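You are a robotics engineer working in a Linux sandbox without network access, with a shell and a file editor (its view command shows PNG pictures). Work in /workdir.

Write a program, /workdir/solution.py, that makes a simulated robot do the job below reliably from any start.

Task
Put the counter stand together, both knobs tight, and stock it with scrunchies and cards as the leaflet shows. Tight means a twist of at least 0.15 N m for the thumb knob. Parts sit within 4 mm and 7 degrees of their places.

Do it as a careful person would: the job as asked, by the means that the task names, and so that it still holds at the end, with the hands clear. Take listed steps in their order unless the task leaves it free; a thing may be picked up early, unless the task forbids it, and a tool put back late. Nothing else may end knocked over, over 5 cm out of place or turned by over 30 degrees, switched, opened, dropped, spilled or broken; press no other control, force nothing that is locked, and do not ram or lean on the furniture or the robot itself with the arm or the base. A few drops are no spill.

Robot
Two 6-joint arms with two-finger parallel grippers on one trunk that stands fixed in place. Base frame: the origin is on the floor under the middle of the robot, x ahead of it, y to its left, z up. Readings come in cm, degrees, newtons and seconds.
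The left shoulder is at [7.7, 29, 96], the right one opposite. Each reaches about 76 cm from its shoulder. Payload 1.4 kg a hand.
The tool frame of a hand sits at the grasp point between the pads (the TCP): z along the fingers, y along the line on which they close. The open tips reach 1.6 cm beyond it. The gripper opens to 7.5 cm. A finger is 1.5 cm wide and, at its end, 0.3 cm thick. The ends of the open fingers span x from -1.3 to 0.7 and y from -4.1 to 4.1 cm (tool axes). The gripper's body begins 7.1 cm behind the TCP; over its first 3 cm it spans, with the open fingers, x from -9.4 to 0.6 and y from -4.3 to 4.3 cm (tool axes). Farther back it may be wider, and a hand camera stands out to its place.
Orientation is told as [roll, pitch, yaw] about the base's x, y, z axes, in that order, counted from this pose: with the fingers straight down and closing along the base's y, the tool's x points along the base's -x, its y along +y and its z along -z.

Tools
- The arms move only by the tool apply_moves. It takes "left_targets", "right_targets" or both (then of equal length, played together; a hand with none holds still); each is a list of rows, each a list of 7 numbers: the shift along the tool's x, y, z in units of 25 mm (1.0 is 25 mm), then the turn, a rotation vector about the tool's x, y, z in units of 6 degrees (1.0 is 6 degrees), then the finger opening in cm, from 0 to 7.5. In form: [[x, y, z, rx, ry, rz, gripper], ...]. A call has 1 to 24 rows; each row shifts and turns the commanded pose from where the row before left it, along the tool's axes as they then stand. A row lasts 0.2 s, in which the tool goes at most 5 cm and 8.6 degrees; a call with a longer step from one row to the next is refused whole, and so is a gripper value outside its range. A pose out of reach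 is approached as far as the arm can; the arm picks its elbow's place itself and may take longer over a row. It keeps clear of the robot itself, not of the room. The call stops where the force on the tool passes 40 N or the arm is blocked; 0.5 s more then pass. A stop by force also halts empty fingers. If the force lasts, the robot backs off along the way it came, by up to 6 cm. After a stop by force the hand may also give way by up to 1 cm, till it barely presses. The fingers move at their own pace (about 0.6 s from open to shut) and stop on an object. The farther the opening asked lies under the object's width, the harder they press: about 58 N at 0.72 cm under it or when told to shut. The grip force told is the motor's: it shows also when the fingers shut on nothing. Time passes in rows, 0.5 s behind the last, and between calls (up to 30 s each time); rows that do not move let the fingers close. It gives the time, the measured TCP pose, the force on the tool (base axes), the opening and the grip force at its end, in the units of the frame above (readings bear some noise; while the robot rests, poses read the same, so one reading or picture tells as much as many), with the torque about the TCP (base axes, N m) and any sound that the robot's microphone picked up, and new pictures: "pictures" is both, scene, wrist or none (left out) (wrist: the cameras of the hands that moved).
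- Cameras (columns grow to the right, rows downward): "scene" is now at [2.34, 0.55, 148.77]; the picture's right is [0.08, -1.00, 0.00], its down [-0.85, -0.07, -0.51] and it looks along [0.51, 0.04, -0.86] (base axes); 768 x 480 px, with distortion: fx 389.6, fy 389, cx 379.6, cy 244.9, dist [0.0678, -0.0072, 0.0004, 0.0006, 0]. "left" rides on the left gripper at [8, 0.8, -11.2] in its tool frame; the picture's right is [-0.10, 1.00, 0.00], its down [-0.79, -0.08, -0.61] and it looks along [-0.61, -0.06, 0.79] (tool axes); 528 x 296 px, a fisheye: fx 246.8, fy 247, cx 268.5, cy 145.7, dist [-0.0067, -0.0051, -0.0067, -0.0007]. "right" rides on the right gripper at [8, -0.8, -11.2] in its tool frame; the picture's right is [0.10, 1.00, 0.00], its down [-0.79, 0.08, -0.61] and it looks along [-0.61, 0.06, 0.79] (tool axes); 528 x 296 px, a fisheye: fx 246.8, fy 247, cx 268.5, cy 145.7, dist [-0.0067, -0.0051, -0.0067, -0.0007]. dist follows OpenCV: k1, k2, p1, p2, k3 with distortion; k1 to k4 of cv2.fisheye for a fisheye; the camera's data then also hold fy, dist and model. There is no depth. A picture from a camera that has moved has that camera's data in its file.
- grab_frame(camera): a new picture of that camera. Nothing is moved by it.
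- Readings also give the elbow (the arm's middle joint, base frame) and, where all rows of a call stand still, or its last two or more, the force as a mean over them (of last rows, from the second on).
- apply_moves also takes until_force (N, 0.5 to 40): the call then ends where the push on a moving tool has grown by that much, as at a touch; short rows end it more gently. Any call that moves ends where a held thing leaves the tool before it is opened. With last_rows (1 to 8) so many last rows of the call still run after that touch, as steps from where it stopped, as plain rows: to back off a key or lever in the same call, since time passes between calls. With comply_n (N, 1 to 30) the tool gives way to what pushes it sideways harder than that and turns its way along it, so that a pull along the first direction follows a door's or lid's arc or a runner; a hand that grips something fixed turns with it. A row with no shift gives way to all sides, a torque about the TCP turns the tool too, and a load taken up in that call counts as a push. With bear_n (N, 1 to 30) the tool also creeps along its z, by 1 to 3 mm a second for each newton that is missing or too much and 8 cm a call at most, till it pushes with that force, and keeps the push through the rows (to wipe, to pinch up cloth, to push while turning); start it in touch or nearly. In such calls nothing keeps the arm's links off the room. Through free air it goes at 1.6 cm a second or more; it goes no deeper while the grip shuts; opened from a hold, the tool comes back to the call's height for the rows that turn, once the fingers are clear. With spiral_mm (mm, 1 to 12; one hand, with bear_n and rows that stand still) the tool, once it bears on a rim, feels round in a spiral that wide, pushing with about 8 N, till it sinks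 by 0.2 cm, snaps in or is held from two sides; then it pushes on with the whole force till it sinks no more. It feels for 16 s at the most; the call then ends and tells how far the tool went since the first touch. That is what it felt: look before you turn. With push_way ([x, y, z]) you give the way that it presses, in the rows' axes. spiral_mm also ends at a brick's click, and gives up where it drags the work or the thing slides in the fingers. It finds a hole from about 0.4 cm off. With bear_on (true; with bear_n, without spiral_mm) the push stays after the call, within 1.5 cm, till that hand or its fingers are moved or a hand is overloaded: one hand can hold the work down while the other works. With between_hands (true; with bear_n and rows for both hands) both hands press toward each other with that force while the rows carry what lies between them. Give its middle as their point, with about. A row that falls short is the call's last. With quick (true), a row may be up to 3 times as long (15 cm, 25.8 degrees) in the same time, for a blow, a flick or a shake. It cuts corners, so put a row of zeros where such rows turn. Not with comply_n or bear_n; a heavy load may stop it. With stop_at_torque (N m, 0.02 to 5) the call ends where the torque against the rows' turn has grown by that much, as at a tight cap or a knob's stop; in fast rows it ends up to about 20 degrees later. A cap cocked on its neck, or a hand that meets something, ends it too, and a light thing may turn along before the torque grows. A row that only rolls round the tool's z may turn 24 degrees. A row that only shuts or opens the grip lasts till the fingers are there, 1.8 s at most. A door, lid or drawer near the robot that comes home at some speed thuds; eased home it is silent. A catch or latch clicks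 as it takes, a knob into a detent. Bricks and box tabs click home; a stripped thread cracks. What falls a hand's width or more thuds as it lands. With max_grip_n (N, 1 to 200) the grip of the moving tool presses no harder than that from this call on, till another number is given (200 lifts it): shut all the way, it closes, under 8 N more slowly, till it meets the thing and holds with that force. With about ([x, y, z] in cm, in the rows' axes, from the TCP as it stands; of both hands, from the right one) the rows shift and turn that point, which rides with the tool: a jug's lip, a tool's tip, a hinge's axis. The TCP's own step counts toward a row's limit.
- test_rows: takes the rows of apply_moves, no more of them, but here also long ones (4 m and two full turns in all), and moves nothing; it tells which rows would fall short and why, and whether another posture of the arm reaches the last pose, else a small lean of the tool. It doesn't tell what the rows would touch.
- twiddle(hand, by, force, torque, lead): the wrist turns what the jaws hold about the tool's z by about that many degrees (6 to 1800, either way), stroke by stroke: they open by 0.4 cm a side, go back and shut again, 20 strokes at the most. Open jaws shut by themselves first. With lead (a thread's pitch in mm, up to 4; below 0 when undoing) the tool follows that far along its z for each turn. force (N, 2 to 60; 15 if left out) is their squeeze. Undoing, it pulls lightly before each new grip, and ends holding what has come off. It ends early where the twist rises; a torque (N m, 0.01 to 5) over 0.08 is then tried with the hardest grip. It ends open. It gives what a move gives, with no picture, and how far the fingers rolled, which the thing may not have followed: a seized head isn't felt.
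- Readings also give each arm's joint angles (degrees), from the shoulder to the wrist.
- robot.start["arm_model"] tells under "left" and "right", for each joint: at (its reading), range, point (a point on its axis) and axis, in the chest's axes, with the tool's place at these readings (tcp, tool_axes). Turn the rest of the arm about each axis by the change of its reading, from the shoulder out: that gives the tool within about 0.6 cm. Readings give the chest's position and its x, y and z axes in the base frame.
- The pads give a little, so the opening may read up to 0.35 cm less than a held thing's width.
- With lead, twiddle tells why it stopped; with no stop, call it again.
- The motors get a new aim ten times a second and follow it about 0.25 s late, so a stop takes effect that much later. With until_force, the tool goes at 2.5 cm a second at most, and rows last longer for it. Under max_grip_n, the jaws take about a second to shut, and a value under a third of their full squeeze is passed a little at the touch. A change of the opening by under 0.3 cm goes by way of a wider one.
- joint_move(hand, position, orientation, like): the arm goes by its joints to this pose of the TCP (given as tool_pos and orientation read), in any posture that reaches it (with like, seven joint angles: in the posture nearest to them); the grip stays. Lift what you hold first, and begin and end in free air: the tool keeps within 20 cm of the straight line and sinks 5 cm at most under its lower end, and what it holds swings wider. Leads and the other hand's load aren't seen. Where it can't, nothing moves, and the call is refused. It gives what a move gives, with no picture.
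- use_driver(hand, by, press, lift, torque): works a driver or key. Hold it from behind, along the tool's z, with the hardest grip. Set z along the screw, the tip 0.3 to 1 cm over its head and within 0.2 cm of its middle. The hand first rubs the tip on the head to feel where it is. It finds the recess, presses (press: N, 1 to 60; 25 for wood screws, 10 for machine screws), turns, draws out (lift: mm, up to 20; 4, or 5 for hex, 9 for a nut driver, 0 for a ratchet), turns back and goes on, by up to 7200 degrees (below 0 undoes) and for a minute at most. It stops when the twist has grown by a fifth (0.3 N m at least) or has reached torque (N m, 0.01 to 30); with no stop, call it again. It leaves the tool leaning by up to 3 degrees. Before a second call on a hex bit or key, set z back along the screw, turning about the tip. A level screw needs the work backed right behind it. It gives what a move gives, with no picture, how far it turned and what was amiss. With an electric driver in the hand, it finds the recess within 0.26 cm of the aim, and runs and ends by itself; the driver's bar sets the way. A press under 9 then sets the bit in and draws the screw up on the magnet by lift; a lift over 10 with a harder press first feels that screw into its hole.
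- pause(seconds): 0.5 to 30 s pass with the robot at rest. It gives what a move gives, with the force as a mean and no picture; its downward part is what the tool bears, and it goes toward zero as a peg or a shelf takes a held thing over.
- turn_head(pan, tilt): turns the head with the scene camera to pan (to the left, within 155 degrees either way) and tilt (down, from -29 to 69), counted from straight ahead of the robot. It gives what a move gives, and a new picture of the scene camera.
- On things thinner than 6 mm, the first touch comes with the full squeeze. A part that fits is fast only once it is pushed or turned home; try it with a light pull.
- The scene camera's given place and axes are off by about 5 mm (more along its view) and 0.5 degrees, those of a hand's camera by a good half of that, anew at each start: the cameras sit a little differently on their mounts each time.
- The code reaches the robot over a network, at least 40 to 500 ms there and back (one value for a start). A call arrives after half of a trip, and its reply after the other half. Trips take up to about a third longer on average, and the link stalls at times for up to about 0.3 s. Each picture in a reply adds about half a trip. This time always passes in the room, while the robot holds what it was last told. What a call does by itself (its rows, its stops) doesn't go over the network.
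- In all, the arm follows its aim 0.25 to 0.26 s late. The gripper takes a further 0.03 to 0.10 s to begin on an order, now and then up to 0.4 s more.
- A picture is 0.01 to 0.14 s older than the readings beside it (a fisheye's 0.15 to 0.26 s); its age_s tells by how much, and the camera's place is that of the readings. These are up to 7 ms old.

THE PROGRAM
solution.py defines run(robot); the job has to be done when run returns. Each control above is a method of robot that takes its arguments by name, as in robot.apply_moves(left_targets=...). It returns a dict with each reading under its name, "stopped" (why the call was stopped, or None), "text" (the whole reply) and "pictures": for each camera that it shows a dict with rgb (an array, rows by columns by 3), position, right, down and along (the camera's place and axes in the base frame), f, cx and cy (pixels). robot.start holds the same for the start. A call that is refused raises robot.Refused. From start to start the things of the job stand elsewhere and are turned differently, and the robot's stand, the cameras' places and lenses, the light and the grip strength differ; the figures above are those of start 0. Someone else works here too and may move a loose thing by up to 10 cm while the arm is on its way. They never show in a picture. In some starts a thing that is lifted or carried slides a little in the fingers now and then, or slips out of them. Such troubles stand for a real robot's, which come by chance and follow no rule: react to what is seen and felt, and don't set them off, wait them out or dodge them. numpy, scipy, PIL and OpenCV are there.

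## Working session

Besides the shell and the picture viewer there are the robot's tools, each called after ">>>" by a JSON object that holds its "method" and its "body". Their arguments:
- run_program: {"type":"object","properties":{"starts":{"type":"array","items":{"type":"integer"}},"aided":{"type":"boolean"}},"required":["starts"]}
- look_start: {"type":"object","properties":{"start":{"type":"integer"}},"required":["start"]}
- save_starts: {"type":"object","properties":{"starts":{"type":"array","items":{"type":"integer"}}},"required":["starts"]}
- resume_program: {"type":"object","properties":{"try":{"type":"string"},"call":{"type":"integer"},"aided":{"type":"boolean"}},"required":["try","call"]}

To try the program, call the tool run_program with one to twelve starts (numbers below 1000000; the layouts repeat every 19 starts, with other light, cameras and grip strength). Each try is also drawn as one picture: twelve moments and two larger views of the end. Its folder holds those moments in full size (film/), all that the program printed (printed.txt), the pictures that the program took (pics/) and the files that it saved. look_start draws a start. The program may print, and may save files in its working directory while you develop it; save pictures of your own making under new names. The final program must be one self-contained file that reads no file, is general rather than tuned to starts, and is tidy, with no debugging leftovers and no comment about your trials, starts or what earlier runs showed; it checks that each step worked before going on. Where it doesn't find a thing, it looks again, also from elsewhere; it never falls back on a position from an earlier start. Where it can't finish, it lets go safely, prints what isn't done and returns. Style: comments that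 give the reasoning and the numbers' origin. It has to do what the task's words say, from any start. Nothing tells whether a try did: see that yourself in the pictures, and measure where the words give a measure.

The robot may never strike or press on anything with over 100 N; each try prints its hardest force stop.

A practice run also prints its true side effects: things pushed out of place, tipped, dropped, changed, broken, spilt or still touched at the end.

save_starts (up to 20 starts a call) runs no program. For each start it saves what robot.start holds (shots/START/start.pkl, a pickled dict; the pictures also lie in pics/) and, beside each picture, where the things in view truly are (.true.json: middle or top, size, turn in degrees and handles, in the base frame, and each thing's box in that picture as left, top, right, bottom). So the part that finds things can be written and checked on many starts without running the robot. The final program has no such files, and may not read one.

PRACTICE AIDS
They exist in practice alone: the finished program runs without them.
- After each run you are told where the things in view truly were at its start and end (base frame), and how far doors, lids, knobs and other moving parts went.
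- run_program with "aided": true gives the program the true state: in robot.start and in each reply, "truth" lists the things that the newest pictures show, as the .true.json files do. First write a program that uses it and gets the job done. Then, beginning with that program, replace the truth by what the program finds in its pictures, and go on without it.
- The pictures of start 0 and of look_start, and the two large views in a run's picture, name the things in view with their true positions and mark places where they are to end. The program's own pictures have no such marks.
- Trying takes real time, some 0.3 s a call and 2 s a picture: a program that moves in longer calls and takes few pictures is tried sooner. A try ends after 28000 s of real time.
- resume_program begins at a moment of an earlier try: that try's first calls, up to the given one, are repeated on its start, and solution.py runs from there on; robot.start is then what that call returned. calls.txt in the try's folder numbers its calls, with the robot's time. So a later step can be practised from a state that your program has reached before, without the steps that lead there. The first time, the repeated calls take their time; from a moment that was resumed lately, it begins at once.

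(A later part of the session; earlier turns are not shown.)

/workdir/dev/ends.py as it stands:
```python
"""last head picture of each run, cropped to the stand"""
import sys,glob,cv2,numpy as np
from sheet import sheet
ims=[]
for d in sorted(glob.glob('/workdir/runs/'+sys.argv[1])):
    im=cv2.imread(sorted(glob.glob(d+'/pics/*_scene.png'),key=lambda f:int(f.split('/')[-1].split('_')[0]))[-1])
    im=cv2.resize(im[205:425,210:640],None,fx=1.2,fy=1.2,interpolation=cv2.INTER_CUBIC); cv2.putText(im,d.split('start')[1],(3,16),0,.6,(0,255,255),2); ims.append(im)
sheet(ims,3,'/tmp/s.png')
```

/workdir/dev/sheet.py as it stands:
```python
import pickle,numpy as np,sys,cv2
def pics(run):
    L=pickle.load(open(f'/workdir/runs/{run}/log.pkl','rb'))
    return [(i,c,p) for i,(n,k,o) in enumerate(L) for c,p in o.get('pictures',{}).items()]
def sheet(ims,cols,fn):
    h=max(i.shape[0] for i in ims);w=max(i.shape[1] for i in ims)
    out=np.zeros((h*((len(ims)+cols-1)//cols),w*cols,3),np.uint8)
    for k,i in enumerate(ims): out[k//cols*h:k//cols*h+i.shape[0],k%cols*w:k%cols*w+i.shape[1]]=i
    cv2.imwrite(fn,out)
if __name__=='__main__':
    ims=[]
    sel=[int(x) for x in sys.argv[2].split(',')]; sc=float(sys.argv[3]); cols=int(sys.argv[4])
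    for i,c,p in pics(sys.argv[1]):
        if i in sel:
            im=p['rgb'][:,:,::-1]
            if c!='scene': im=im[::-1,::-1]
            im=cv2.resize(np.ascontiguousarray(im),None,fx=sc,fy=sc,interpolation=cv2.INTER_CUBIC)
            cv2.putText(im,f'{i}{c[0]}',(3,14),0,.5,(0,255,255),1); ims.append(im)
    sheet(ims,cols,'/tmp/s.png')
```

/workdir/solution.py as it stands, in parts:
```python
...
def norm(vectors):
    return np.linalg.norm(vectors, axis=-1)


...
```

>>> {"method": "run_program", "body": {"starts": [168,169,170,171,172,173,174,175,176,177]}}

```text
start 168: the program ran to its end; ended at 2044 s after 1103 calls; force stops 1, the hardest at 40 N; side effects: none; picture: runs/064_start168/film.png
truly, at the start (base frame, cm): stand plinth middle [64.5, -5.6, 75.3], turned -92.0 degrees; stand upright middle [33.5, 4.1, 74.8], turned 97.0 degrees; scrunchie post middle [54.3, 7.3, 78.4], turned -97.0 degrees; stand upright middle [44.6, 9.4, 74.8], turned 97.0 degrees; scrunchie post middle [49.6, -3.2, 78.4], turned -61.0 degrees; hook rail middle [41.9, -19.6, 75.3], turned -87.0 degrees; header card middle [69.6, -43.2, 77.6], turned -105.0 degrees; hang card middle [60.2, -45.1, 78.8], turned -105.0 degrees; hang card middle [56.0, -35.3, 78.8], turned -105.0 degrees; hang card middle [53.8, -43.4, 78.8], turned -105.0 degrees; hang card middle [62.3, -37.0, 78.8], turned -105.0 degrees; stand scrunchie middle [58.6, 30.4, 74.7], turned 115.0 degrees; stand scrunchie middle [45.9, 28.5, 74.7], turned 168.0 degrees; stand scrunchie middle [73.4, 25.6, 74.7], turned -55.0 degrees; stand scrunchie middle [68.9, 41.0, 74.7], turned -155.0 degrees; stand scrunchie middle [44.0, 40.6, 74.7], turned 54.0 degrees
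truly, at the end (base frame, cm): stand plinth middle [40.4, 1.0, 75.3], turned -92.0 degrees; stand upright middle [43.6, 12.4, 83.4], turned -4.0 degrees; scrunchie post middle [39.2, 18.7, 79.2], turned -91.0 degrees; stand upright middle [42.9, -10.5, 83.4], turned -5.0 degrees; scrunchie post middle [38.1, -16.5, 79.2], turned -80.0 degrees; hook rail middle [40.6, 1.1, 90.9], turned -92.0 degrees; header card middle [43.1, 1.0, 94.2], turned -92.0 degrees; hang card middle [39.5, 9.0, 87.9], turned -91.0 degrees; hang card middle [39.2, 3.8, 87.9], turned -91.0 degrees; hang card middle [39.1, -1.4, 87.9], turned -91.0 degrees; hang card middle [39.1, -6.7, 87.9], turned -92.0 degrees; stand scrunchie middle [39.1, 18.6, 77.3], turned 63.0 degrees; stand scrunchie middle [39.2, 18.7, 78.7], turned 139.0 degrees; stand scrunchie middle [38.1, -16.4, 80.1], turned -74.0 degrees; stand scrunchie middle [38.1, -16.4, 77.3], turned 144.0 degrees; stand scrunchie middle [38.0, -16.4, 78.7], turned 8.0 degrees
Setback: the purple scrunchie is not where it was.
The left pink knob is tight at 0.29 N m.
The right pink knob is tight at 0.30 N m.
The stand is built and stocked.

start 169: the program ran to its end; ended at 1910 s after 1042 calls; force stops 0; side effects: none; picture: runs/064_start169/film.png
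truly, at the start (base frame, cm): stand plinth middle [59.2, 15.3, 75.3], turned -86.0 degrees; stand upright middle [31.1, 34.5, 74.8], turned 70.0 degrees; scrunchie post middle [47.8, 34.9, 78.4], turned -62.0 degrees; stand upright middle [39.5, 25.7, 74.8], turned 85.0 degrees; scrunchie post middle [45.1, 20.1, 78.4], turned -55.0 degrees; hook rail middle [35.7, 2.4, 75.3], turned -140.0 degrees; header card middle [64.2, -19.5, 77.6], turned -92.0 degrees; hang card middle [55.4, -23.4, 78.8], turned -92.0 degrees; hang card middle [49.1, -14.8, 78.8], turned -92.0 degrees; hang card middle [48.8, -23.2, 78.8], turned -92.0 degrees; hang card middle [55.7, -15.0, 78.8], turned -92.0 degrees; stand scrunchie middle [46.6, 61.8, 74.7], turned 77.0 degrees; stand scrunchie middle [34.0, 50.3, 74.7], turned 167.0 degrees; stand scrunchie middle [56.6, 42.4, 74.7], turned 101.0 degrees; stand scrunchie middle [55.7, 57.6, 74.7], turned -167.0 degrees; stand scrunchie middle [71.0, 45.8, 74.7], turned 91.0 degrees
truly, at the end (base frame, cm): stand plinth middle [38.6, 3.3, 75.3], turned -88.0 degrees; stand upright middle [41.7, -8.1, 83.4], turned -1.0 degrees; scrunchie post middle [37.5, -14.4, 79.2], turned -89.0 degrees; stand upright middle [41.1, 14.9, 83.4], turned -1.0 degrees; scrunchie post middle [36.3, 20.9, 79.2], turned -63.0 degrees; hook rail middle [38.7, 3.4, 90.9], turned -89.0 degrees; header card middle [41.4, 3.4, 94.2], turned -89.0 degrees; hang card middle [37.1, 11.2, 87.9], turned -89.0 degrees; hang card middle [37.2, 6.0, 87.9], turned -88.0 degrees; hang card middle [37.2, 0.8, 87.9], turned -89.0 degrees; hang card middle [37.6, -4.4, 87.9], turned -89.0 degrees; stand scrunchie middle [36.1, 20.9, 77.3], turned 18.0 degrees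; stand scrunchie middle [36.3, 20.8, 78.7], turned 109.0 degrees; stand scrunchie middle [37.8, -14.6, 80.1], turned -32.0 degrees; stand scrunchie middle [37.6, -14.1, 77.3], turned 107.0 degrees; stand scrunchie middle [37.8, -14.2, 78.7], turned 13.0 degrees
The left pink knob is tight at 0.27 N m.
The right pink knob is tight at 0.33 N m.
The stand is built and stocked.

start 170: the program ran to its end; ended at 1668 s after 1022 calls; force stops 0; side effects: none; picture: runs/064_start170/film.png
truly, at the start (base frame, cm): stand plinth middle [59.7, -0.5, 75.3], turned -89.0 degrees; stand upright middle [29.0, 10.9, 74.8], turned 78.0 degrees; scrunchie post middle [48.2, 4.2, 78.4], turned -86.0 degrees; stand upright middle [37.4, 14.8, 74.8], turned 80.0 degrees; scrunchie post middle [48.3, 8.4, 78.4], turned -86.0 degrees; hook rail middle [38.3, -10.0, 75.3], turned -90.0 degrees; header card middle [56.6, -35.6, 77.6], turned -88.0 degrees; hang card middle [48.1, -40.2, 78.8], turned -88.0 degrees; hang card middle [41.2, -32.1, 78.8], turned -88.0 degrees; hang card middle [41.5, -40.5, 78.8], turned -88.0 degrees; hang card middle [47.8, -31.8, 78.8], turned -88.0 degrees; stand scrunchie middle [37.2, 42.2, 74.7], turned 72.0 degrees; stand scrunchie middle [75.7, 35.2, 74.7], turned 23.0 degrees; stand scrunchie middle [33.7, 29.9, 74.7], turned 168.0 degrees; stand scrunchie middle [63.0, 36.5, 74.7], turned -173.0 degrees; stand scrunchie middle [47.3, 29.8, 74.7], turned -111.0 degrees
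truly, at the end (base frame, cm): stand plinth middle [40.7, 2.0, 75.3], turned -90.0 degrees; stand upright middle [43.5, 13.5, 83.4], turned -2.0 degrees; scrunchie post middle [39.0, -15.6, 79.2], turned -104.0 degrees; stand upright middle [43.5, -9.5, 83.4], turned -3.0 degrees; scrunchie post middle [38.9, 19.6, 79.2], turned -64.0 degrees; hook rail middle [40.8, 1.9, 90.9], turned -90.0 degrees; header card middle [43.8, 1.9, 94.2], turned -90.0 degrees; hang card middle [39.3, 9.8, 87.9], turned -90.0 degrees; hang card middle [39.2, 4.5, 87.9], turned -89.0 degrees; hang card middle [39.2, -0.7, 87.9], turned -89.0 degrees; hang card middle [39.6, -5.9, 87.9], turned -89.0 degrees; stand scrunchie middle [38.7, 19.7, 77.3], turned 28.0 degrees; stand scrunchie middle [39.1, 19.6, 78.7], turned 2.0 degrees; stand scrunchie middle [39.0, -15.6, 80.1], turned 116.0 degrees; stand scrunchie middle [39.0, -15.6, 77.3], turned 138.0 degrees; stand scrunchie middle [38.9, -15.6, 78.7], turned 156.0 degrees
The left pink knob is tight at 0.28 N m.
The right pink knob is tight at 0.31 N m.
The stand is built and stocked.

start 171: the program ran to its end; ended at 1156 s after 533 calls; force stops 1, the hardest at 40 N; side effects: none; picture: runs/064_start171/film.png
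truly, at the start (base frame, cm): stand plinth middle [60.6, -7.7, 75.3], turned 87.0 degrees; stand upright middle [32.7, 9.7, 74.8], turned 90.0 degrees; scrunchie post middle [51.2, 9.9, 78.4], turned -93.0 degrees; stand upright middle [37.0, 8.2, 74.8], turned 96.0 degrees; scrunchie post middle [46.0, 3.3, 78.4], turned -109.0 degrees; hook rail middle [41.1, -15.8, 75.3], turned 90.0 degrees; header card middle [63.6, -38.5, 77.6], turned -90.0 degrees; hang card middle [55.0, -42.7, 78.8], turned -90.0 degrees; hang card middle [48.4, -34.3, 78.8], turned -90.0 degrees; hang card middle [48.4, -42.7, 78.8], turned -90.0 degrees; hang card middle [55.0, -34.3, 78.8], turned -90.0 degrees; stand scrunchie middle [46.4, 35.9, 74.7], turned -6.0 degrees; stand scrunchie middle [37.8, 26.1, 74.7], turned 178.0 degrees; stand scrunchie middle [69.0, 26.1, 74.7], turned 18.0 degrees; stand scrunchie middle [38.4, 41.0, 74.7], turned -4.0 degrees; stand scrunchie middle [55.5, 38.7, 74.7], turned 59.0 degrees
truly, at the end (base frame, cm): stand plinth middle [38.3, -0.7, 75.3], turned -86.0 degrees; stand upright middle [40.2, 11.0, 83.4], turned -177.0 degrees; scrunchie post middle [37.8, -18.5, 79.2], turned 107.0 degrees; stand upright middle [41.9, -12.0, 83.4], turned -176.0 degrees; scrunchie post middle [35.2, 16.7, 79.2], turned 160.0 degrees; hook rail middle [32.8, -44.1, 75.3], turned 93.0 degrees; header card middle [63.6, -38.5, 77.6], turned -90.0 degrees; hang card middle [55.0, -42.7, 78.8], turned -90.0 degrees; hang card middle [48.6, -34.2, 78.8], turned -90.0 degrees; hang card middle [48.5, -42.6, 78.8], turned -90.0 degrees; hang card middle [55.0, -34.3, 78.8], turned -90.0 degrees; stand scrunchie middle [35.3, 16.4, 77.3], turned -32.0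 degrees; stand scrunchie middle [35.1, 16.7, 78.7], turned 164.0 degrees; stand scrunchie middle [37.9, -18.3, 80.1], turned -17.0 degrees; stand scrunchie middle [38.1, -18.3, 77.3], turned -49.0 degrees; stand scrunchie middle [37.8, -18.4, 78.7], turned 41.0 degrees
Setback: the white rail slipped out.
Setback: the white rail is not where it was.
Setback: the white rail was missed by the fingers.
Setback: the white rail was missed by the fingers.
Setback: the rail sits badly in the fingers.
Not done: rail, left pink knob, right pink knob, header, orange card, green card, red card, blue card.

start 172: the program ran to its end; ended at 1993 s after 1129 calls; force stops 0; side effects: none; picture: runs/064_start172/film.png
truly, at the start (base frame, cm): stand plinth middle [65.7, 3.4, 75.3], turned -88.0 degrees; stand upright middle [36.8, 13.7, 74.8], turned 108.0 degrees; scrunchie post middle [50.6, 20.1, 78.4], turned -70.0 degrees; stand upright middle [43.8, 18.0, 74.8], turned 90.0 degrees; scrunchie post middle [49.4, 10.3, 78.4], turned -94.0 degrees; hook rail middle [43.7, -4.3, 75.3], turned -2.0 degrees; header card middle [63.8, -36.0, 77.6], turned -118.0 degrees; hang card middle [54.2, -35.7, 78.8], turned -118.0 degrees; hang card middle [52.3, -25.2, 78.8], turned -118.0 degrees; hang card middle [48.4, -32.7, 78.8], turned -118.0 degrees; hang card middle [58.1, -28.3, 78.8], turned -118.0 degrees; stand scrunchie middle [50.3, 26.8, 74.7], turned -162.0 degrees; stand scrunchie middle [78.1, 31.4, 74.7], turned -84.0 degrees; stand scrunchie middle [56.9, 43.5, 74.7], turned -158.0 degrees; stand scrunchie middle [62.9, 57.4, 74.7], turned -128.0 degrees; stand scrunchie middle [36.9, 41.4, 74.7], turned -145.0 degrees
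truly, at the end (base frame, cm): stand plinth middle [40.9, 2.9, 75.3], turned -90.0 degrees; stand upright middle [43.6, 14.3, 83.4], turned -1.0 degrees; scrunchie post middle [38.9, 20.5, 79.2], turned -66.0 degrees; stand upright middle [43.8, -8.5, 83.4], turned -2.0 degrees; scrunchie post middle [39.3, -14.8, 79.2], turned -129.0 degrees; hook rail middle [41.0, 2.9, 90.9], turned -89.0 degrees; header card middle [43.8, 2.9, 94.2], turned -89.0 degrees; hang card middle [39.3, 10.7, 87.9], turned -89.0 degrees; hang card middle [39.4, 5.5, 87.9], turned -86.0 degrees; hang card middle [39.5, 0.3, 87.9], turned -89.0 degrees; hang card middle [39.6, -4.8, 87.9], turned -89.0 degrees; stand scrunchie middle [39.2, 20.4, 77.3], turned 155.0 degrees; stand scrunchie middle [39.2, 20.5, 78.7], turned -88.0 degrees; stand scrunchie middle [39.1, -14.4, 80.1], turned 158.0 degrees; stand scrunchie middle [39.5, -14.8, 77.3], turned -176.0 degrees; stand scrunchie middle [39.4, -14.7, 78.7], turned 173.0 degrees
The left pink knob is tight at 0.29 N m.
The right pink knob is tight at 0.27 N m.
The stand is built and stocked.

start 173: the program ran to its end; ended at 1890 s after 1052 calls; force stops 0; side effects: none; picture: runs/064_start173/film.png
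truly, at the start (base frame, cm): stand plinth middle [58.5, 2.9, 75.3], turned -91.0 degrees; stand upright middle [34.8, 21.4, 74.8], turned 108.0 degrees; scrunchie post middle [48.4, 18.4, 78.4], turned -80.0 degrees; stand upright middle [42.7, 19.6, 74.8], turned 81.0 degrees; scrunchie post middle [49.3, 8.5, 78.4], turned -81.0 degrees; hook rail middle [43.8, -7.4, 75.3], turned -89.0 degrees; header card middle [56.9, -30.8, 77.6], turned -89.0 degrees; hang card middle [48.4, -35.1, 78.8], turned -89.0 degrees; hang card middle [41.6, -26.9, 78.8], turned -89.0 degrees; hang card middle [41.8, -35.3, 78.8], turned -89.0 degrees; hang card middle [48.2, -26.7, 78.8], turned -89.0 degrees; stand scrunchie middle [56.2, 52.5, 74.7], turned -40.0 degrees; stand scrunchie middle [38.3, 36.2, 74.7], turned -157.0 degrees; stand scrunchie middle [71.6, 34.3, 74.7], turned -112.0 degrees; stand scrunchie middle [46.5, 48.5, 74.7], turned -1.0 degrees; stand scrunchie middle [73.7, 47.8, 74.7], turned -117.0 degrees
truly, at the end (base frame, cm): stand plinth middle [41.7, 1.8, 75.3], turned -90.0 degrees; stand upright middle [44.6, 13.3, 83.4], turned -3.0 degrees; scrunchie post middle [40.0, 19.4, 79.2], turned -90.0 degrees; stand upright middle [44.5, -9.8, 83.4], turned -3.0 degrees; scrunchie post middle [39.9, -15.8, 79.2], turned -105.0 degrees; hook rail middle [41.8, 1.8, 90.9], turned -90.0 degrees; header card middle [44.7, 1.8, 94.2], turned -90.0 degrees; hang card middle [40.3, 9.6, 87.9], turned -90.0 degrees; hang card middle [40.3, 4.4, 87.9], turned -90.0 degrees; hang card middle [40.3, -0.7, 87.9], turned -90.0 degrees; hang card middle [40.5, -6.0, 87.9], turned -90.0 degrees; stand scrunchie middle [40.1, 19.4, 77.3], turned -86.0 degrees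; stand scrunchie middle [40.0, 19.5, 78.7], turned 158.0 degrees; stand scrunchie middle [39.9, -15.8, 80.1], turned -142.0 degrees; stand scrunchie middle [40.0, -15.7, 77.3], turned -61.0 degrees; stand scrunchie middle [40.1, -15.9, 78.7], turned -158.0 degrees
Setback: the white rail is not where it was.
The left pink knob is tight at 0.26 N m.
The right pink knob is tight at 0.36 N m.
The stand is built and stocked.

start 174: the program ran to its end; ended at 1783 s after 1071 calls; force stops 0; side effects: none; picture: runs/064_start174/film.png
truly, at the start (base frame, cm): stand plinth middle [56.0, 2.4, 75.3], turned -95.0 degrees; stand upright middle [32.3, 23.2, 74.8], turned 78.0 degrees; scrunchie post middle [44.7, 18.7, 78.4], turned -111.0 degrees; stand upright middle [39.0, 19.1, 74.8], turned 96.0 degrees; scrunchie post middle [45.0, 10.7, 78.4], turned -70.0 degrees; hook rail middle [38.2, -5.1, 75.3], turned -88.0 degrees; header card middle [58.6, -28.5, 77.6], turned -90.0 degrees; hang card middle [50.0, -32.7, 78.8], turned -90.0 degrees; hang card middle [43.4, -24.3, 78.8], turned -90.0 degrees; hang card middle [43.4, -32.7, 78.8], turned -90.0 degrees; hang card middle [50.0, -24.3, 78.8], turned -90.0 degrees; stand scrunchie middle [44.6, 43.5, 74.7], turned -29.0 degrees; stand scrunchie middle [50.6, 54.4, 74.7], turned 131.0 degrees; stand scrunchie middle [56.1, 37.4, 74.7], turned 177.0 degrees; stand scrunchie middle [29.7, 42.1, 74.7], turned 87.0 degrees; stand scrunchie middle [78.3, 32.1, 74.7], turned -22.0 degrees
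truly, at the end (base frame, cm): stand plinth middle [40.5, 2.6, 75.3], turned -93.0 degrees; stand upright middle [42.8, -9.0, 83.4], turned -5.0 degrees; scrunchie post middle [39.5, 20.2, 79.2], turned -112.0 degrees; stand upright middle [43.8, 13.9, 83.4], turned -5.0 degrees; scrunchie post middle [37.9, -14.9, 79.2], turned -78.0 degrees; hook rail middle [40.7, 2.7, 90.9], turned -93.0 degrees; header card middle [43.3, 2.5, 94.2], turned -93.0 degrees; hang card middle [39.5, 10.6, 87.9], turned -92.0 degrees; hang card middle [39.1, 5.3, 87.9], turned -93.0 degrees; hang card middle [39.0, 0.2, 87.9], turned -93.0 degrees; hang card middle [39.0, -5.1, 87.9], turned -93.0 degrees; stand scrunchie middle [39.4, 20.5, 77.3], turned -86.0 degrees; stand scrunchie middle [39.6, 20.2, 78.7], turned 83.0 degrees; stand scrunchie middle [38.0, -14.8, 80.1], turned 120.0 degrees; stand scrunchie middle [37.6, -14.8, 77.3], turned 8.0 degrees; stand scrunchie middle [38.1, -15.0, 78.7], turned -76.0 degrees
Setback: the purple scrunchie is not where it was.
The left pink knob is tight at 0.32 N m.
The right pink knob is tight at 0.29 N m.
The stand is built and stocked.

start 175: the program ran to its end; ended at 1624 s after 988 calls; force stops 0; side effects: none; picture: runs/064_start175/film.png
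truly, at the start (base frame, cm): stand plinth middle [54.0, 4.5, 75.3], turned -93.0 degrees; stand upright middle [25.3, 19.3, 74.8], turned 73.0 degrees; scrunchie post middle [43.8, 23.8, 78.4], turned -94.0 degrees; stand upright middle [31.9, 22.5, 74.8], turned 92.0 degrees; scrunchie post middle [43.1, 16.4, 78.4], turned -73.0 degrees; hook rail middle [32.2, -5.5, 75.3], turned -124.0 degrees; header card middle [59.5, -29.1, 77.6], turned -75.0 degrees; hang card middle [52.2, -35.4, 78.8], turned -75.0 degrees; hang card middle [43.7, -29.0, 78.8], turned -75.0 degrees; hang card middle [45.8, -37.1, 78.8], turned -75.0 degrees; hang card middle [50.1, -27.3, 78.8], turned -75.0 degrees; stand scrunchie middle [63.7, 54.0, 74.7], turned -54.0 degrees; stand scrunchie middle [53.0, 43.1, 74.7], turned 10.0 degrees; stand scrunchie middle [43.6, 35.5, 74.7], turned -14.0 degrees; stand scrunchie middle [27.4, 49.1, 74.7], turned -57.0 degrees; stand scrunchie middle [55.0, 33.5, 74.7], turned -137.0 degrees
truly, at the end (base frame, cm): stand plinth middle [40.8, 1.7, 75.3], turned -92.0 degrees; stand upright middle [43.2, -9.8, 83.4], turned -5.0 degrees; scrunchie post middle [39.5, 19.4, 79.2], turned -101.0 degrees; stand upright middle [43.9, 13.1, 83.4], turned -3.0 degrees; scrunchie post middle [38.4, -15.8, 79.2], turned -102.0 degrees; hook rail middle [40.9, 1.7, 90.9], turned -92.0 degrees; header card middle [43.6, 1.6, 94.2], turned -92.0 degrees; hang card middle [39.7, 9.6, 87.9], turned -93.0 degrees; hang card middle [39.6, 4.4, 87.9], turned -93.0 degrees; hang card middle [39.4, -0.8, 87.9], turned -93.0 degrees; hang card middle [39.1, -5.9, 87.9], turned -92.0 degrees; stand scrunchie middle [39.4, 19.4, 77.3], turned -100.0 degrees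; stand scrunchie middle [39.7, 19.2, 78.7], turned -36.0 degrees; stand scrunchie middle [38.2, -15.7, 80.1], turned -60.0 degrees; stand scrunchie middle [38.5, -15.8, 77.3], turned -164.0 degrees; stand scrunchie middle [38.5, -15.8, 78.7], turned -168.0 degrees
The left pink knob is tight at 0.32 N m.
The right pink knob is tight at 0.27 N m.
The stand is built and stocked.

start 176: the program ran to its end; ended at 1760 s after 994 calls; force stops 0; side effects: none; picture: runs/064_start176/film.png
truly, at the start (base frame, cm): stand plinth middle [54.2, 4.9, 75.3], turned -96.0 degrees; stand upright middle [23.2, 12.3, 74.8], turned 87.0 degrees; scrunchie post middle [36.8, 21.1, 78.4], turned -127.0 degrees; stand upright middle [31.8, 16.1, 74.8], turned 88.0 degrees; scrunchie post middle [39.7, 12.5, 78.4], turned -90.0 degrees; hook rail middle [36.4, -8.3, 75.3], turned -78.0 degrees; header card middle [61.6, -34.2, 77.6], turned -99.0 degrees; hang card middle [52.4, -37.0, 78.8], turned -99.0 degrees; hang card middle [47.3, -27.6, 78.8], turned -99.0 degrees; hang card middle [45.9, -35.9, 78.8], turned -99.0 degrees; hang card middle [53.8, -28.7, 78.8], turned -99.0 degrees; stand scrunchie middle [62.7, 32.2, 74.7], turned -117.0 degrees; stand scrunchie middle [32.1, 33.9, 74.7], turned -12.0 degrees; stand scrunchie middle [52.0, 35.0, 74.7], turned 167.0 degrees; stand scrunchie middle [39.7, 52.5, 74.7], turned -103.0 degrees; stand scrunchie middle [57.8, 53.4, 74.7], turned -43.0 degrees
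truly, at the end (base frame, cm): stand plinth middle [41.6, 4.6, 75.3], turned -92.0 degrees; stand upright middle [44.7, 16.0, 83.4], turned -4.0 degrees; scrunchie post middle [40.3, 22.2, 79.2], turned -118.0 degrees; stand upright middle [44.1, -7.0, 83.4], turned -5.0 degrees; scrunchie post middle [39.5, -12.7, 79.2], turned -104.0 degrees; hook rail middle [41.8, 4.6, 90.9], turned -91.0 degrees; header card middle [44.2, 4.5, 94.2], turned -91.0 degrees; hang card middle [40.5, 12.5, 87.9], turned -91.0 degrees; hang card middle [40.5, 7.3, 87.9], turned -91.0 degrees; hang card middle [40.4, 2.1, 87.9], turned -91.0 degrees; hang card middle [40.3, -3.1, 87.9], turned -91.0 degrees; stand scrunchie middle [40.4, 22.1, 77.3], turned -132.0 degrees; stand scrunchie middle [40.4, 22.0, 78.7], turned -86.0 degrees; stand scrunchie middle [39.7, -12.3, 80.1], turned 143.0 degrees; stand scrunchie middle [39.7, -12.9, 77.3], turned -162.0 degrees; stand scrunchie middle [39.6, -12.7, 78.7], turned -102.0 degrees
Setback: the white scrunchie is not where it was.
The left pink knob is tight at 0.26 N m.
The right pink knob is tight at 0.26 N m.
The stand is built and stocked.

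start 177: the program ran to its end; ended at 1938 s after 1003 calls; force stops 0; side effects: none; picture: runs/064_start177/film.png
truly, at the start (base frame, cm): stand plinth middle [53.3, 9.9, 75.3], turned -89.0 degrees; stand upright middle [31.1, 28.4, 74.8], turned 75.0 degrees; scrunchie post middle [43.4, 25.2, 78.4], turned -92.0 degrees; stand upright middle [38.4, 29.0, 74.8], turned 97.0 degrees; scrunchie post middle [39.5, 15.4, 78.4], turned -98.0 degrees; hook rail middle [39.3, -1.0, 75.3], turned -85.0 degrees; header card middle [61.0, -26.9, 77.6], turned -83.0 degrees; hang card middle [52.9, -32.1, 78.8], turned -83.0 degrees; hang card middle [45.4, -24.5, 78.8], turned -83.0 degrees; hang card middle [46.3, -32.8, 78.8], turned -83.0 degrees; hang card middle [51.9, -23.7, 78.8], turned -83.0 degrees; stand scrunchie middle [54.4, 40.1, 74.7], turned -156.0 degrees; stand scrunchie middle [30.2, 42.7, 74.7], turned 144.0 degrees; stand scrunchie middle [49.5, 53.8, 74.7], turned 90.0 degrees; stand scrunchie middle [30.4, 52.6, 74.7], turned -149.0 degrees; stand scrunchie middle [65.2, 47.5, 74.7], turned -175.0 degrees
truly, at the end (base frame, cm): stand plinth middle [39.3, 4.3, 75.3], turned -90.0 degrees; stand upright middle [42.2, -7.2, 83.4], turned -3.0 degrees; scrunchie post middle [37.6, -13.3, 79.2], turned -133.0 degrees; stand upright middle [42.0, 15.8, 83.4], turned -2.0 degrees; scrunchie post middle [37.3, 21.9, 79.2], turned -90.0 degrees; hook rail middle [39.4, 4.4, 90.9], turned -90.0 degrees; header card middle [41.9, 4.3, 94.2], turned -90.0 degrees; hang card middle [37.7, 12.2, 87.9], turned -89.0 degrees; hang card middle [37.7, 6.9, 87.9], turned -89.0 degrees; hang card middle [37.8, 1.8, 87.9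], turned -89.0 degrees; hang card middle [38.0, -3.4, 87.9], turned -90.0 degrees; stand scrunchie middle [37.2, 21.9, 77.3], turned 159.0 degrees; stand scrunchie middle [37.2, 21.9, 78.7], turned 55.0 degrees; stand scrunchie middle [37.3, 22.0, 80.1], turned 30.0 degrees; stand scrunchie middle [37.5, -13.0, 77.3], turned 91.0 degrees; stand scrunchie middle [37.7, -13.4, 78.7], turned 126.0 degrees
The left pink knob is tight at 0.27 N m.
The right pink knob is tight at 0.31 N m.
The stand is built and stocked.
```

```bash
cd /workdir/dev; cp ../solution.py final_064.py.txt; python3 ends.py '064*'; cp /tmp/s.png /tmp/ends.png; python3 - <<'E'
import cv2,glob
from sheet import sheet
F=sorted(glob.glob('/workdir/runs/064_start171/pics/*.png'),key=lambda f:int(f.split('/')[-1].split('_')[0]))
print(len(F),' '.join(f.split('/')[-1][:-4].replace('_left','L').replace('_right','R').replace('_scene','S') for f in F[-75:]))
S=[f for f in F if 'scene' in f][-16:]
ims=[]
for f in S:
    im=cv2.imread(f)[130:420,200:700]; im=cv2.resize(im,None,fx=.8,fy=.8); cv2.putText(im,f.split('/')[-1][:-4],(3,16),0,.5,(0,255,255),1); ims.append(im)
sheet(ims,4,'/tmp/s.png')
E
```

```text
155 307L 313L 315L 322L 324L 329L 338L 341L 347L 350L 353L 360L 362L 367L 369L 372L 379L 381L 387L 391L 395L 400L 402L 407L 409L 413L 418L 421L 424L 430L 433L 441L 445S 447R 450R 458S 459S 461R 464R 466R 467R 468S 471S 472S 474R 477R 480R 485R 492S 493S 495R 498R 501R 506R 507R 508S 515S 516S 518R 520R 523R 526R 534R 535L 547R 548L 558R 559L 563R 564L 570R 576R 577S 580R 583R
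```

View /tmp/s.png

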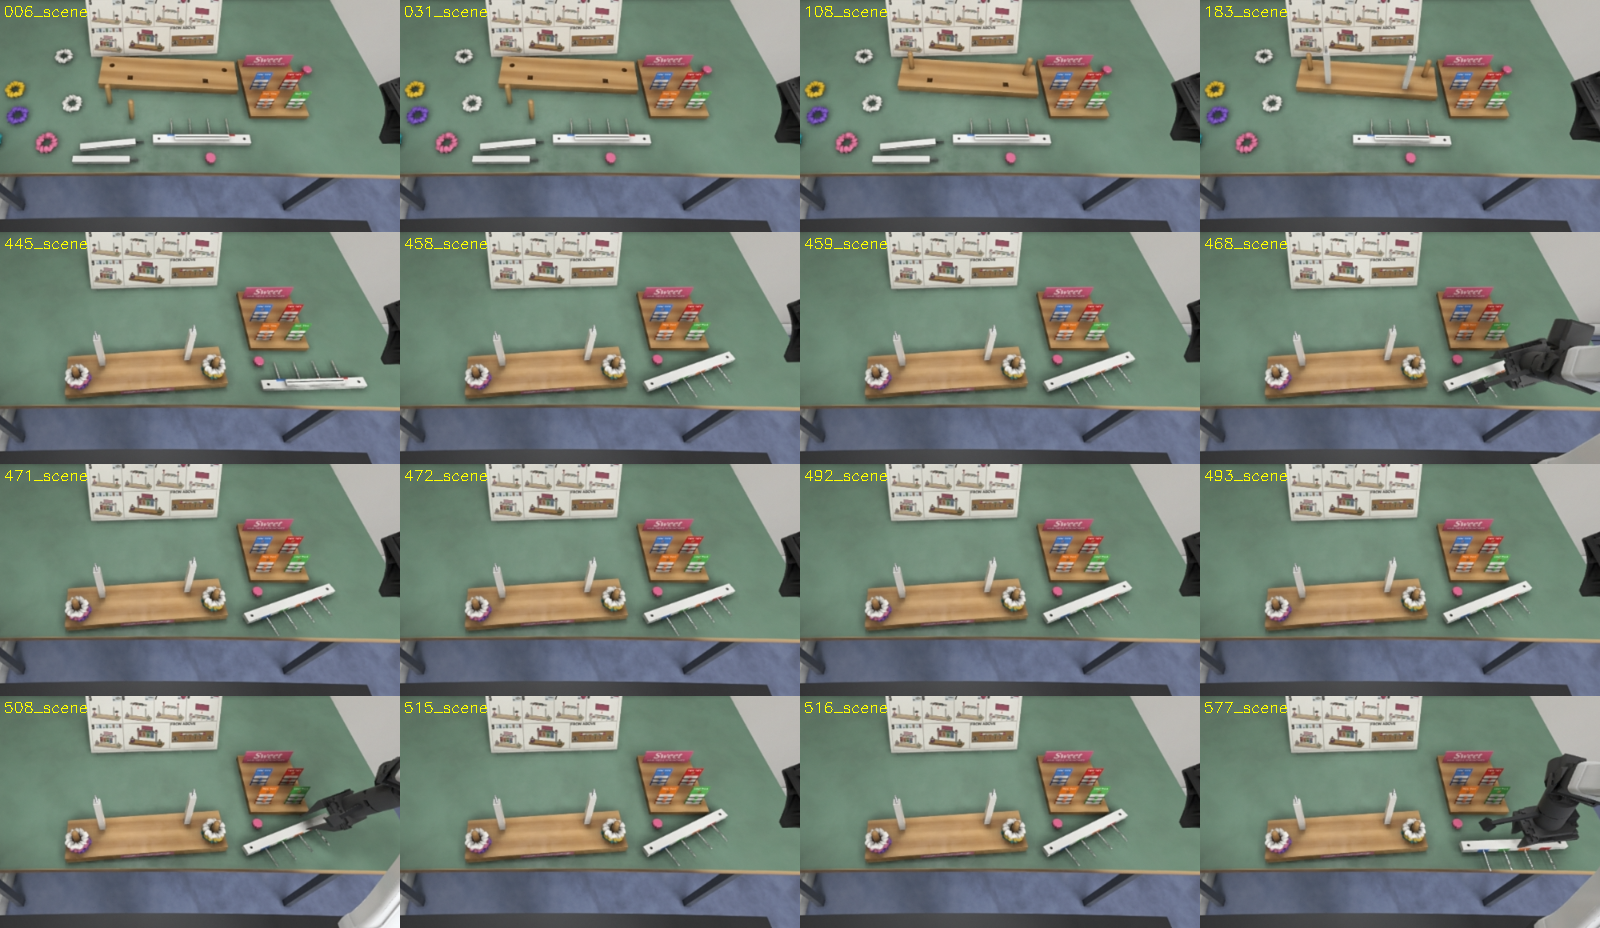

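View /tmp/ends.png

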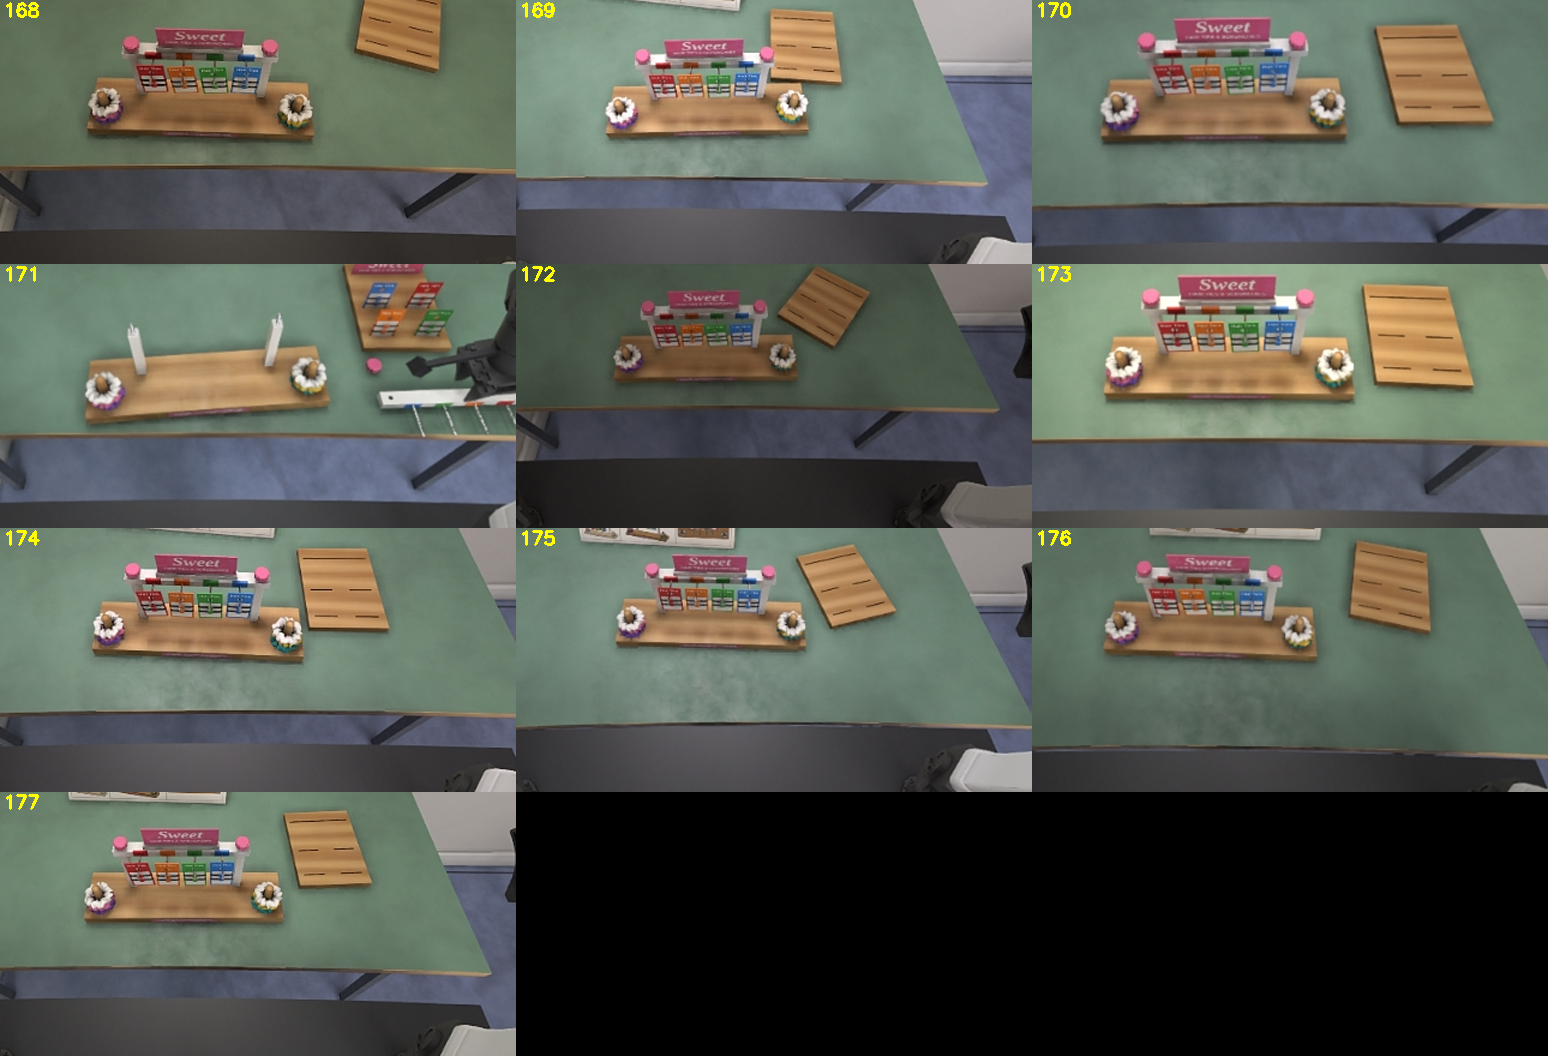

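```bash
cd /workdir/dev; cat > /tmp/m64.py <<'E'
import numpy as np
# postL, postR, uprightL, uprightR, plinth, header, cards x4, scrunchies x5
D={
168:[(39.2,18.7),(38.1,-16.5),(43.6,12.4),(42.9,-10.5),(40.4,1.0),(43.1,1.0),(39.5,9.0),(39.2,3.8),(39.1,-1.4),(39.1,-6.7),(39.1,18.6),(39.2,18.7),(38.1,-16.4),(38.1,-16.4),(38.0,-16.4)],
169:[(36.3,20.9),(37.5,-14.4),(41.1,14.9),(41.7,-8.1),(38.6,3.3),(41.4,3.4),(37.1,11.2),(37.2,6.0),(37.2,.8),(37.6,-4.4),(36.1,20.9),(36.3,20.8),(37.8,-14.6),(37.6,-14.1),(37.8,-14.2)],
170:[(38.9,19.6),(39.0,-15.6),(43.5,13.5),(43.5,-9.5),(40.7,2.0),(43.8,1.9),(39.3,9.8),(39.2,4.5),(39.2,-.7),(39.6,-5.9),(38.7,19.7),(39.1,19.6),(39.0,-15.6),(39.0,-15.6),(38.9,-15.6)],
172:[(38.9,20.5),(39.3,-14.8),(43.6,14.3),(43.8,-8.5),(40.9,2.9),(43.8,2.9),(39.3,10.7),(39.4,5.5),(39.5,.3),(39.6,-4.8),(39.2,20.4),(39.2,20.5),(39.1,-14.4),(39.5,-14.8),(39.4,-14.7)],
173:[(40.0,19.4),(39.9,-15.8),(44.6,13.3),(44.5,-9.8),(41.7,1.8),(44.7,1.8),(40.3,9.6),(40.3,4.4),(40.3,-.7),(40.5,-6.0),(40.1,19.4),(40.0,19.5),(39.9,-15.8),(40.0,-15.7),(40.1,-15.9)],
174:[(39.5,20.2),(37.9,-14.9),(43.8,13.9),(42.8,-9.0),(40.5,2.6),(43.3,2.5),(39.5,10.6),(39.1,5.3),(39.0,.2),(39.0,-5.1),(39.4,20.5),(39.6,20.2),(38.0,-14.8),(37.6,-14.8),(38.1,-15.0)],
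175:[(39.5,19.4),(38.4,-15.8),(43.9,13.1),(43.2,-9.8),(40.8,1.7),(43.6,1.6),(39.7,9.6),(39.6,4.4),(39.4,-.8),(39.1,-5.9),(39.4,19.4),(39.7,19.2),(38.2,-15.7),(38.5,-15.8),(38.5,-15.8)],
176:[(40.3,22.2),(39.5,-12.7),(44.7,16.0),(44.1,-7.0),(41.6,4.6),(44.2,4.5),(40.5,12.5),(40.5,7.3),(40.4,2.1),(40.3,-3.1),(40.4,22.1),(40.4,22.0),(39.7,-12.3),(39.7,-12.9),(39.6,-12.7)],
177:[(37.3,21.9),(37.6,-13.3),(42.0,15.8),(42.2,-7.2),(39.3,4.3),(41.9,4.3),(37.7,12.2),(37.7,6.9),(37.8,1.8),(38.0,-3.4),(37.2,21.9),(37.2,21.9),(37.3,22.0),(37.5,-13.0),(37.7,-13.4)]}
allc=[]
for s,p in D.items():
    p=np.array(p); mid=(p[2]+p[3])/2; y=(p[2]-p[3])+(p[0]-p[1]); y/=np.linalg.norm(y); x=np.array([y[1],-y[0]])
    L=(p-mid)@np.c_[x,y]
    sc=np.linalg.norm(p[10:,None]-p[None,:2],axis=2).min(1)
    so=np.linalg.norm(L[10:,None]-np.array([[-4.6,17.6],[-4.6,-17.6]])[None],axis=2).min(1)
    allc+=list(L[6:10,0])
    print(s,'header',L[5].round(2),'cards off',np.hypot(L[6:10,0]+4.1,L[6:10,1]-[7.8,2.6,-2.6,-7.8]).round(2),'scr/post',sc.round(2),'scr/socket',so.round(2))
print(np.mean(allc),np.std(allc),min(allc),max(allc))
E
python3 /tmp/m64.py; cmp ../solution.py ../runs/064_start177/solution.py && echo "solution.py is the file that ran"; python3 lint.py; grep -n "dbg\|checkpoint\|open(\|truth" ../solution.py
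```

```text
168 header [-0.15  0.05] cards off [0.17 0.13 0.13 0.19] scr/post [0.14 0.   0.1  0.1  0.14] scr/socket [0.13 0.02 0.1  0.1  0.15]
169 header [-0. -0.] cards off [0.14 0.13 0.22 0.14] scr/post [0.2  0.1  0.36 0.32 0.36] scr/socket [0.17 0.06 0.53 0.35 0.47]
170 header [ 0.3 -0.1] cards off [0.09 0.22 0.22 0.21] scr/post [0.22 0.2  0.   0.   0.1 ] scr/socket [0.2  0.23 0.07 0.07 0.03]
172 header [ 0.1 -0. ] cards off [0.22 0.18 0.13 0.16] scr/post [0.32 0.3  0.45 0.2  0.14] scr/socket [0.29 0.29 0.39 0.22 0.13]
173 header [0.15 0.05] cards off [0.18 0.16 0.2  0.08] scr/post [0.1  0.1  0.   0.14 0.22] scr/socket [0.1  0.13 0.04 0.17 0.22]
174 header [-0.    0.05] cards off [0.18 0.23 0.19 0.16] scr/post [0.32 0.1  0.14 0.32 0.22] scr/socket [0.28 0.11 0.15 0.34 0.2 ]
175 header [ 0.05 -0.05] cards off [0.03 0.07 0.04 0.16] scr/post [0.1  0.28 0.22 0.1  0.1 ] scr/socket [0.1  0.27 0.23 0.09 0.09]
176 header [-0.2 -0. ] cards off [0.1  0.17 0.19 0.21] scr/post [0.14 0.22 0.45 0.28 0.1 ] scr/socket [0.2  0.27 0.76 0.33 0.36]
177 header [-0.2  0. ] cards off [0.27 0.28 0.26 0.15] scr/post [0.1  0.1  0.1  0.32 0.14] scr/socket [0.15 0.15 0.15 0.37 0.08]
-4.146504131299011 0.13702259517755705 -4.377501689394592 -3.9111182891419243
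solution.py is the file that ran
unused []
long [] 2486
```

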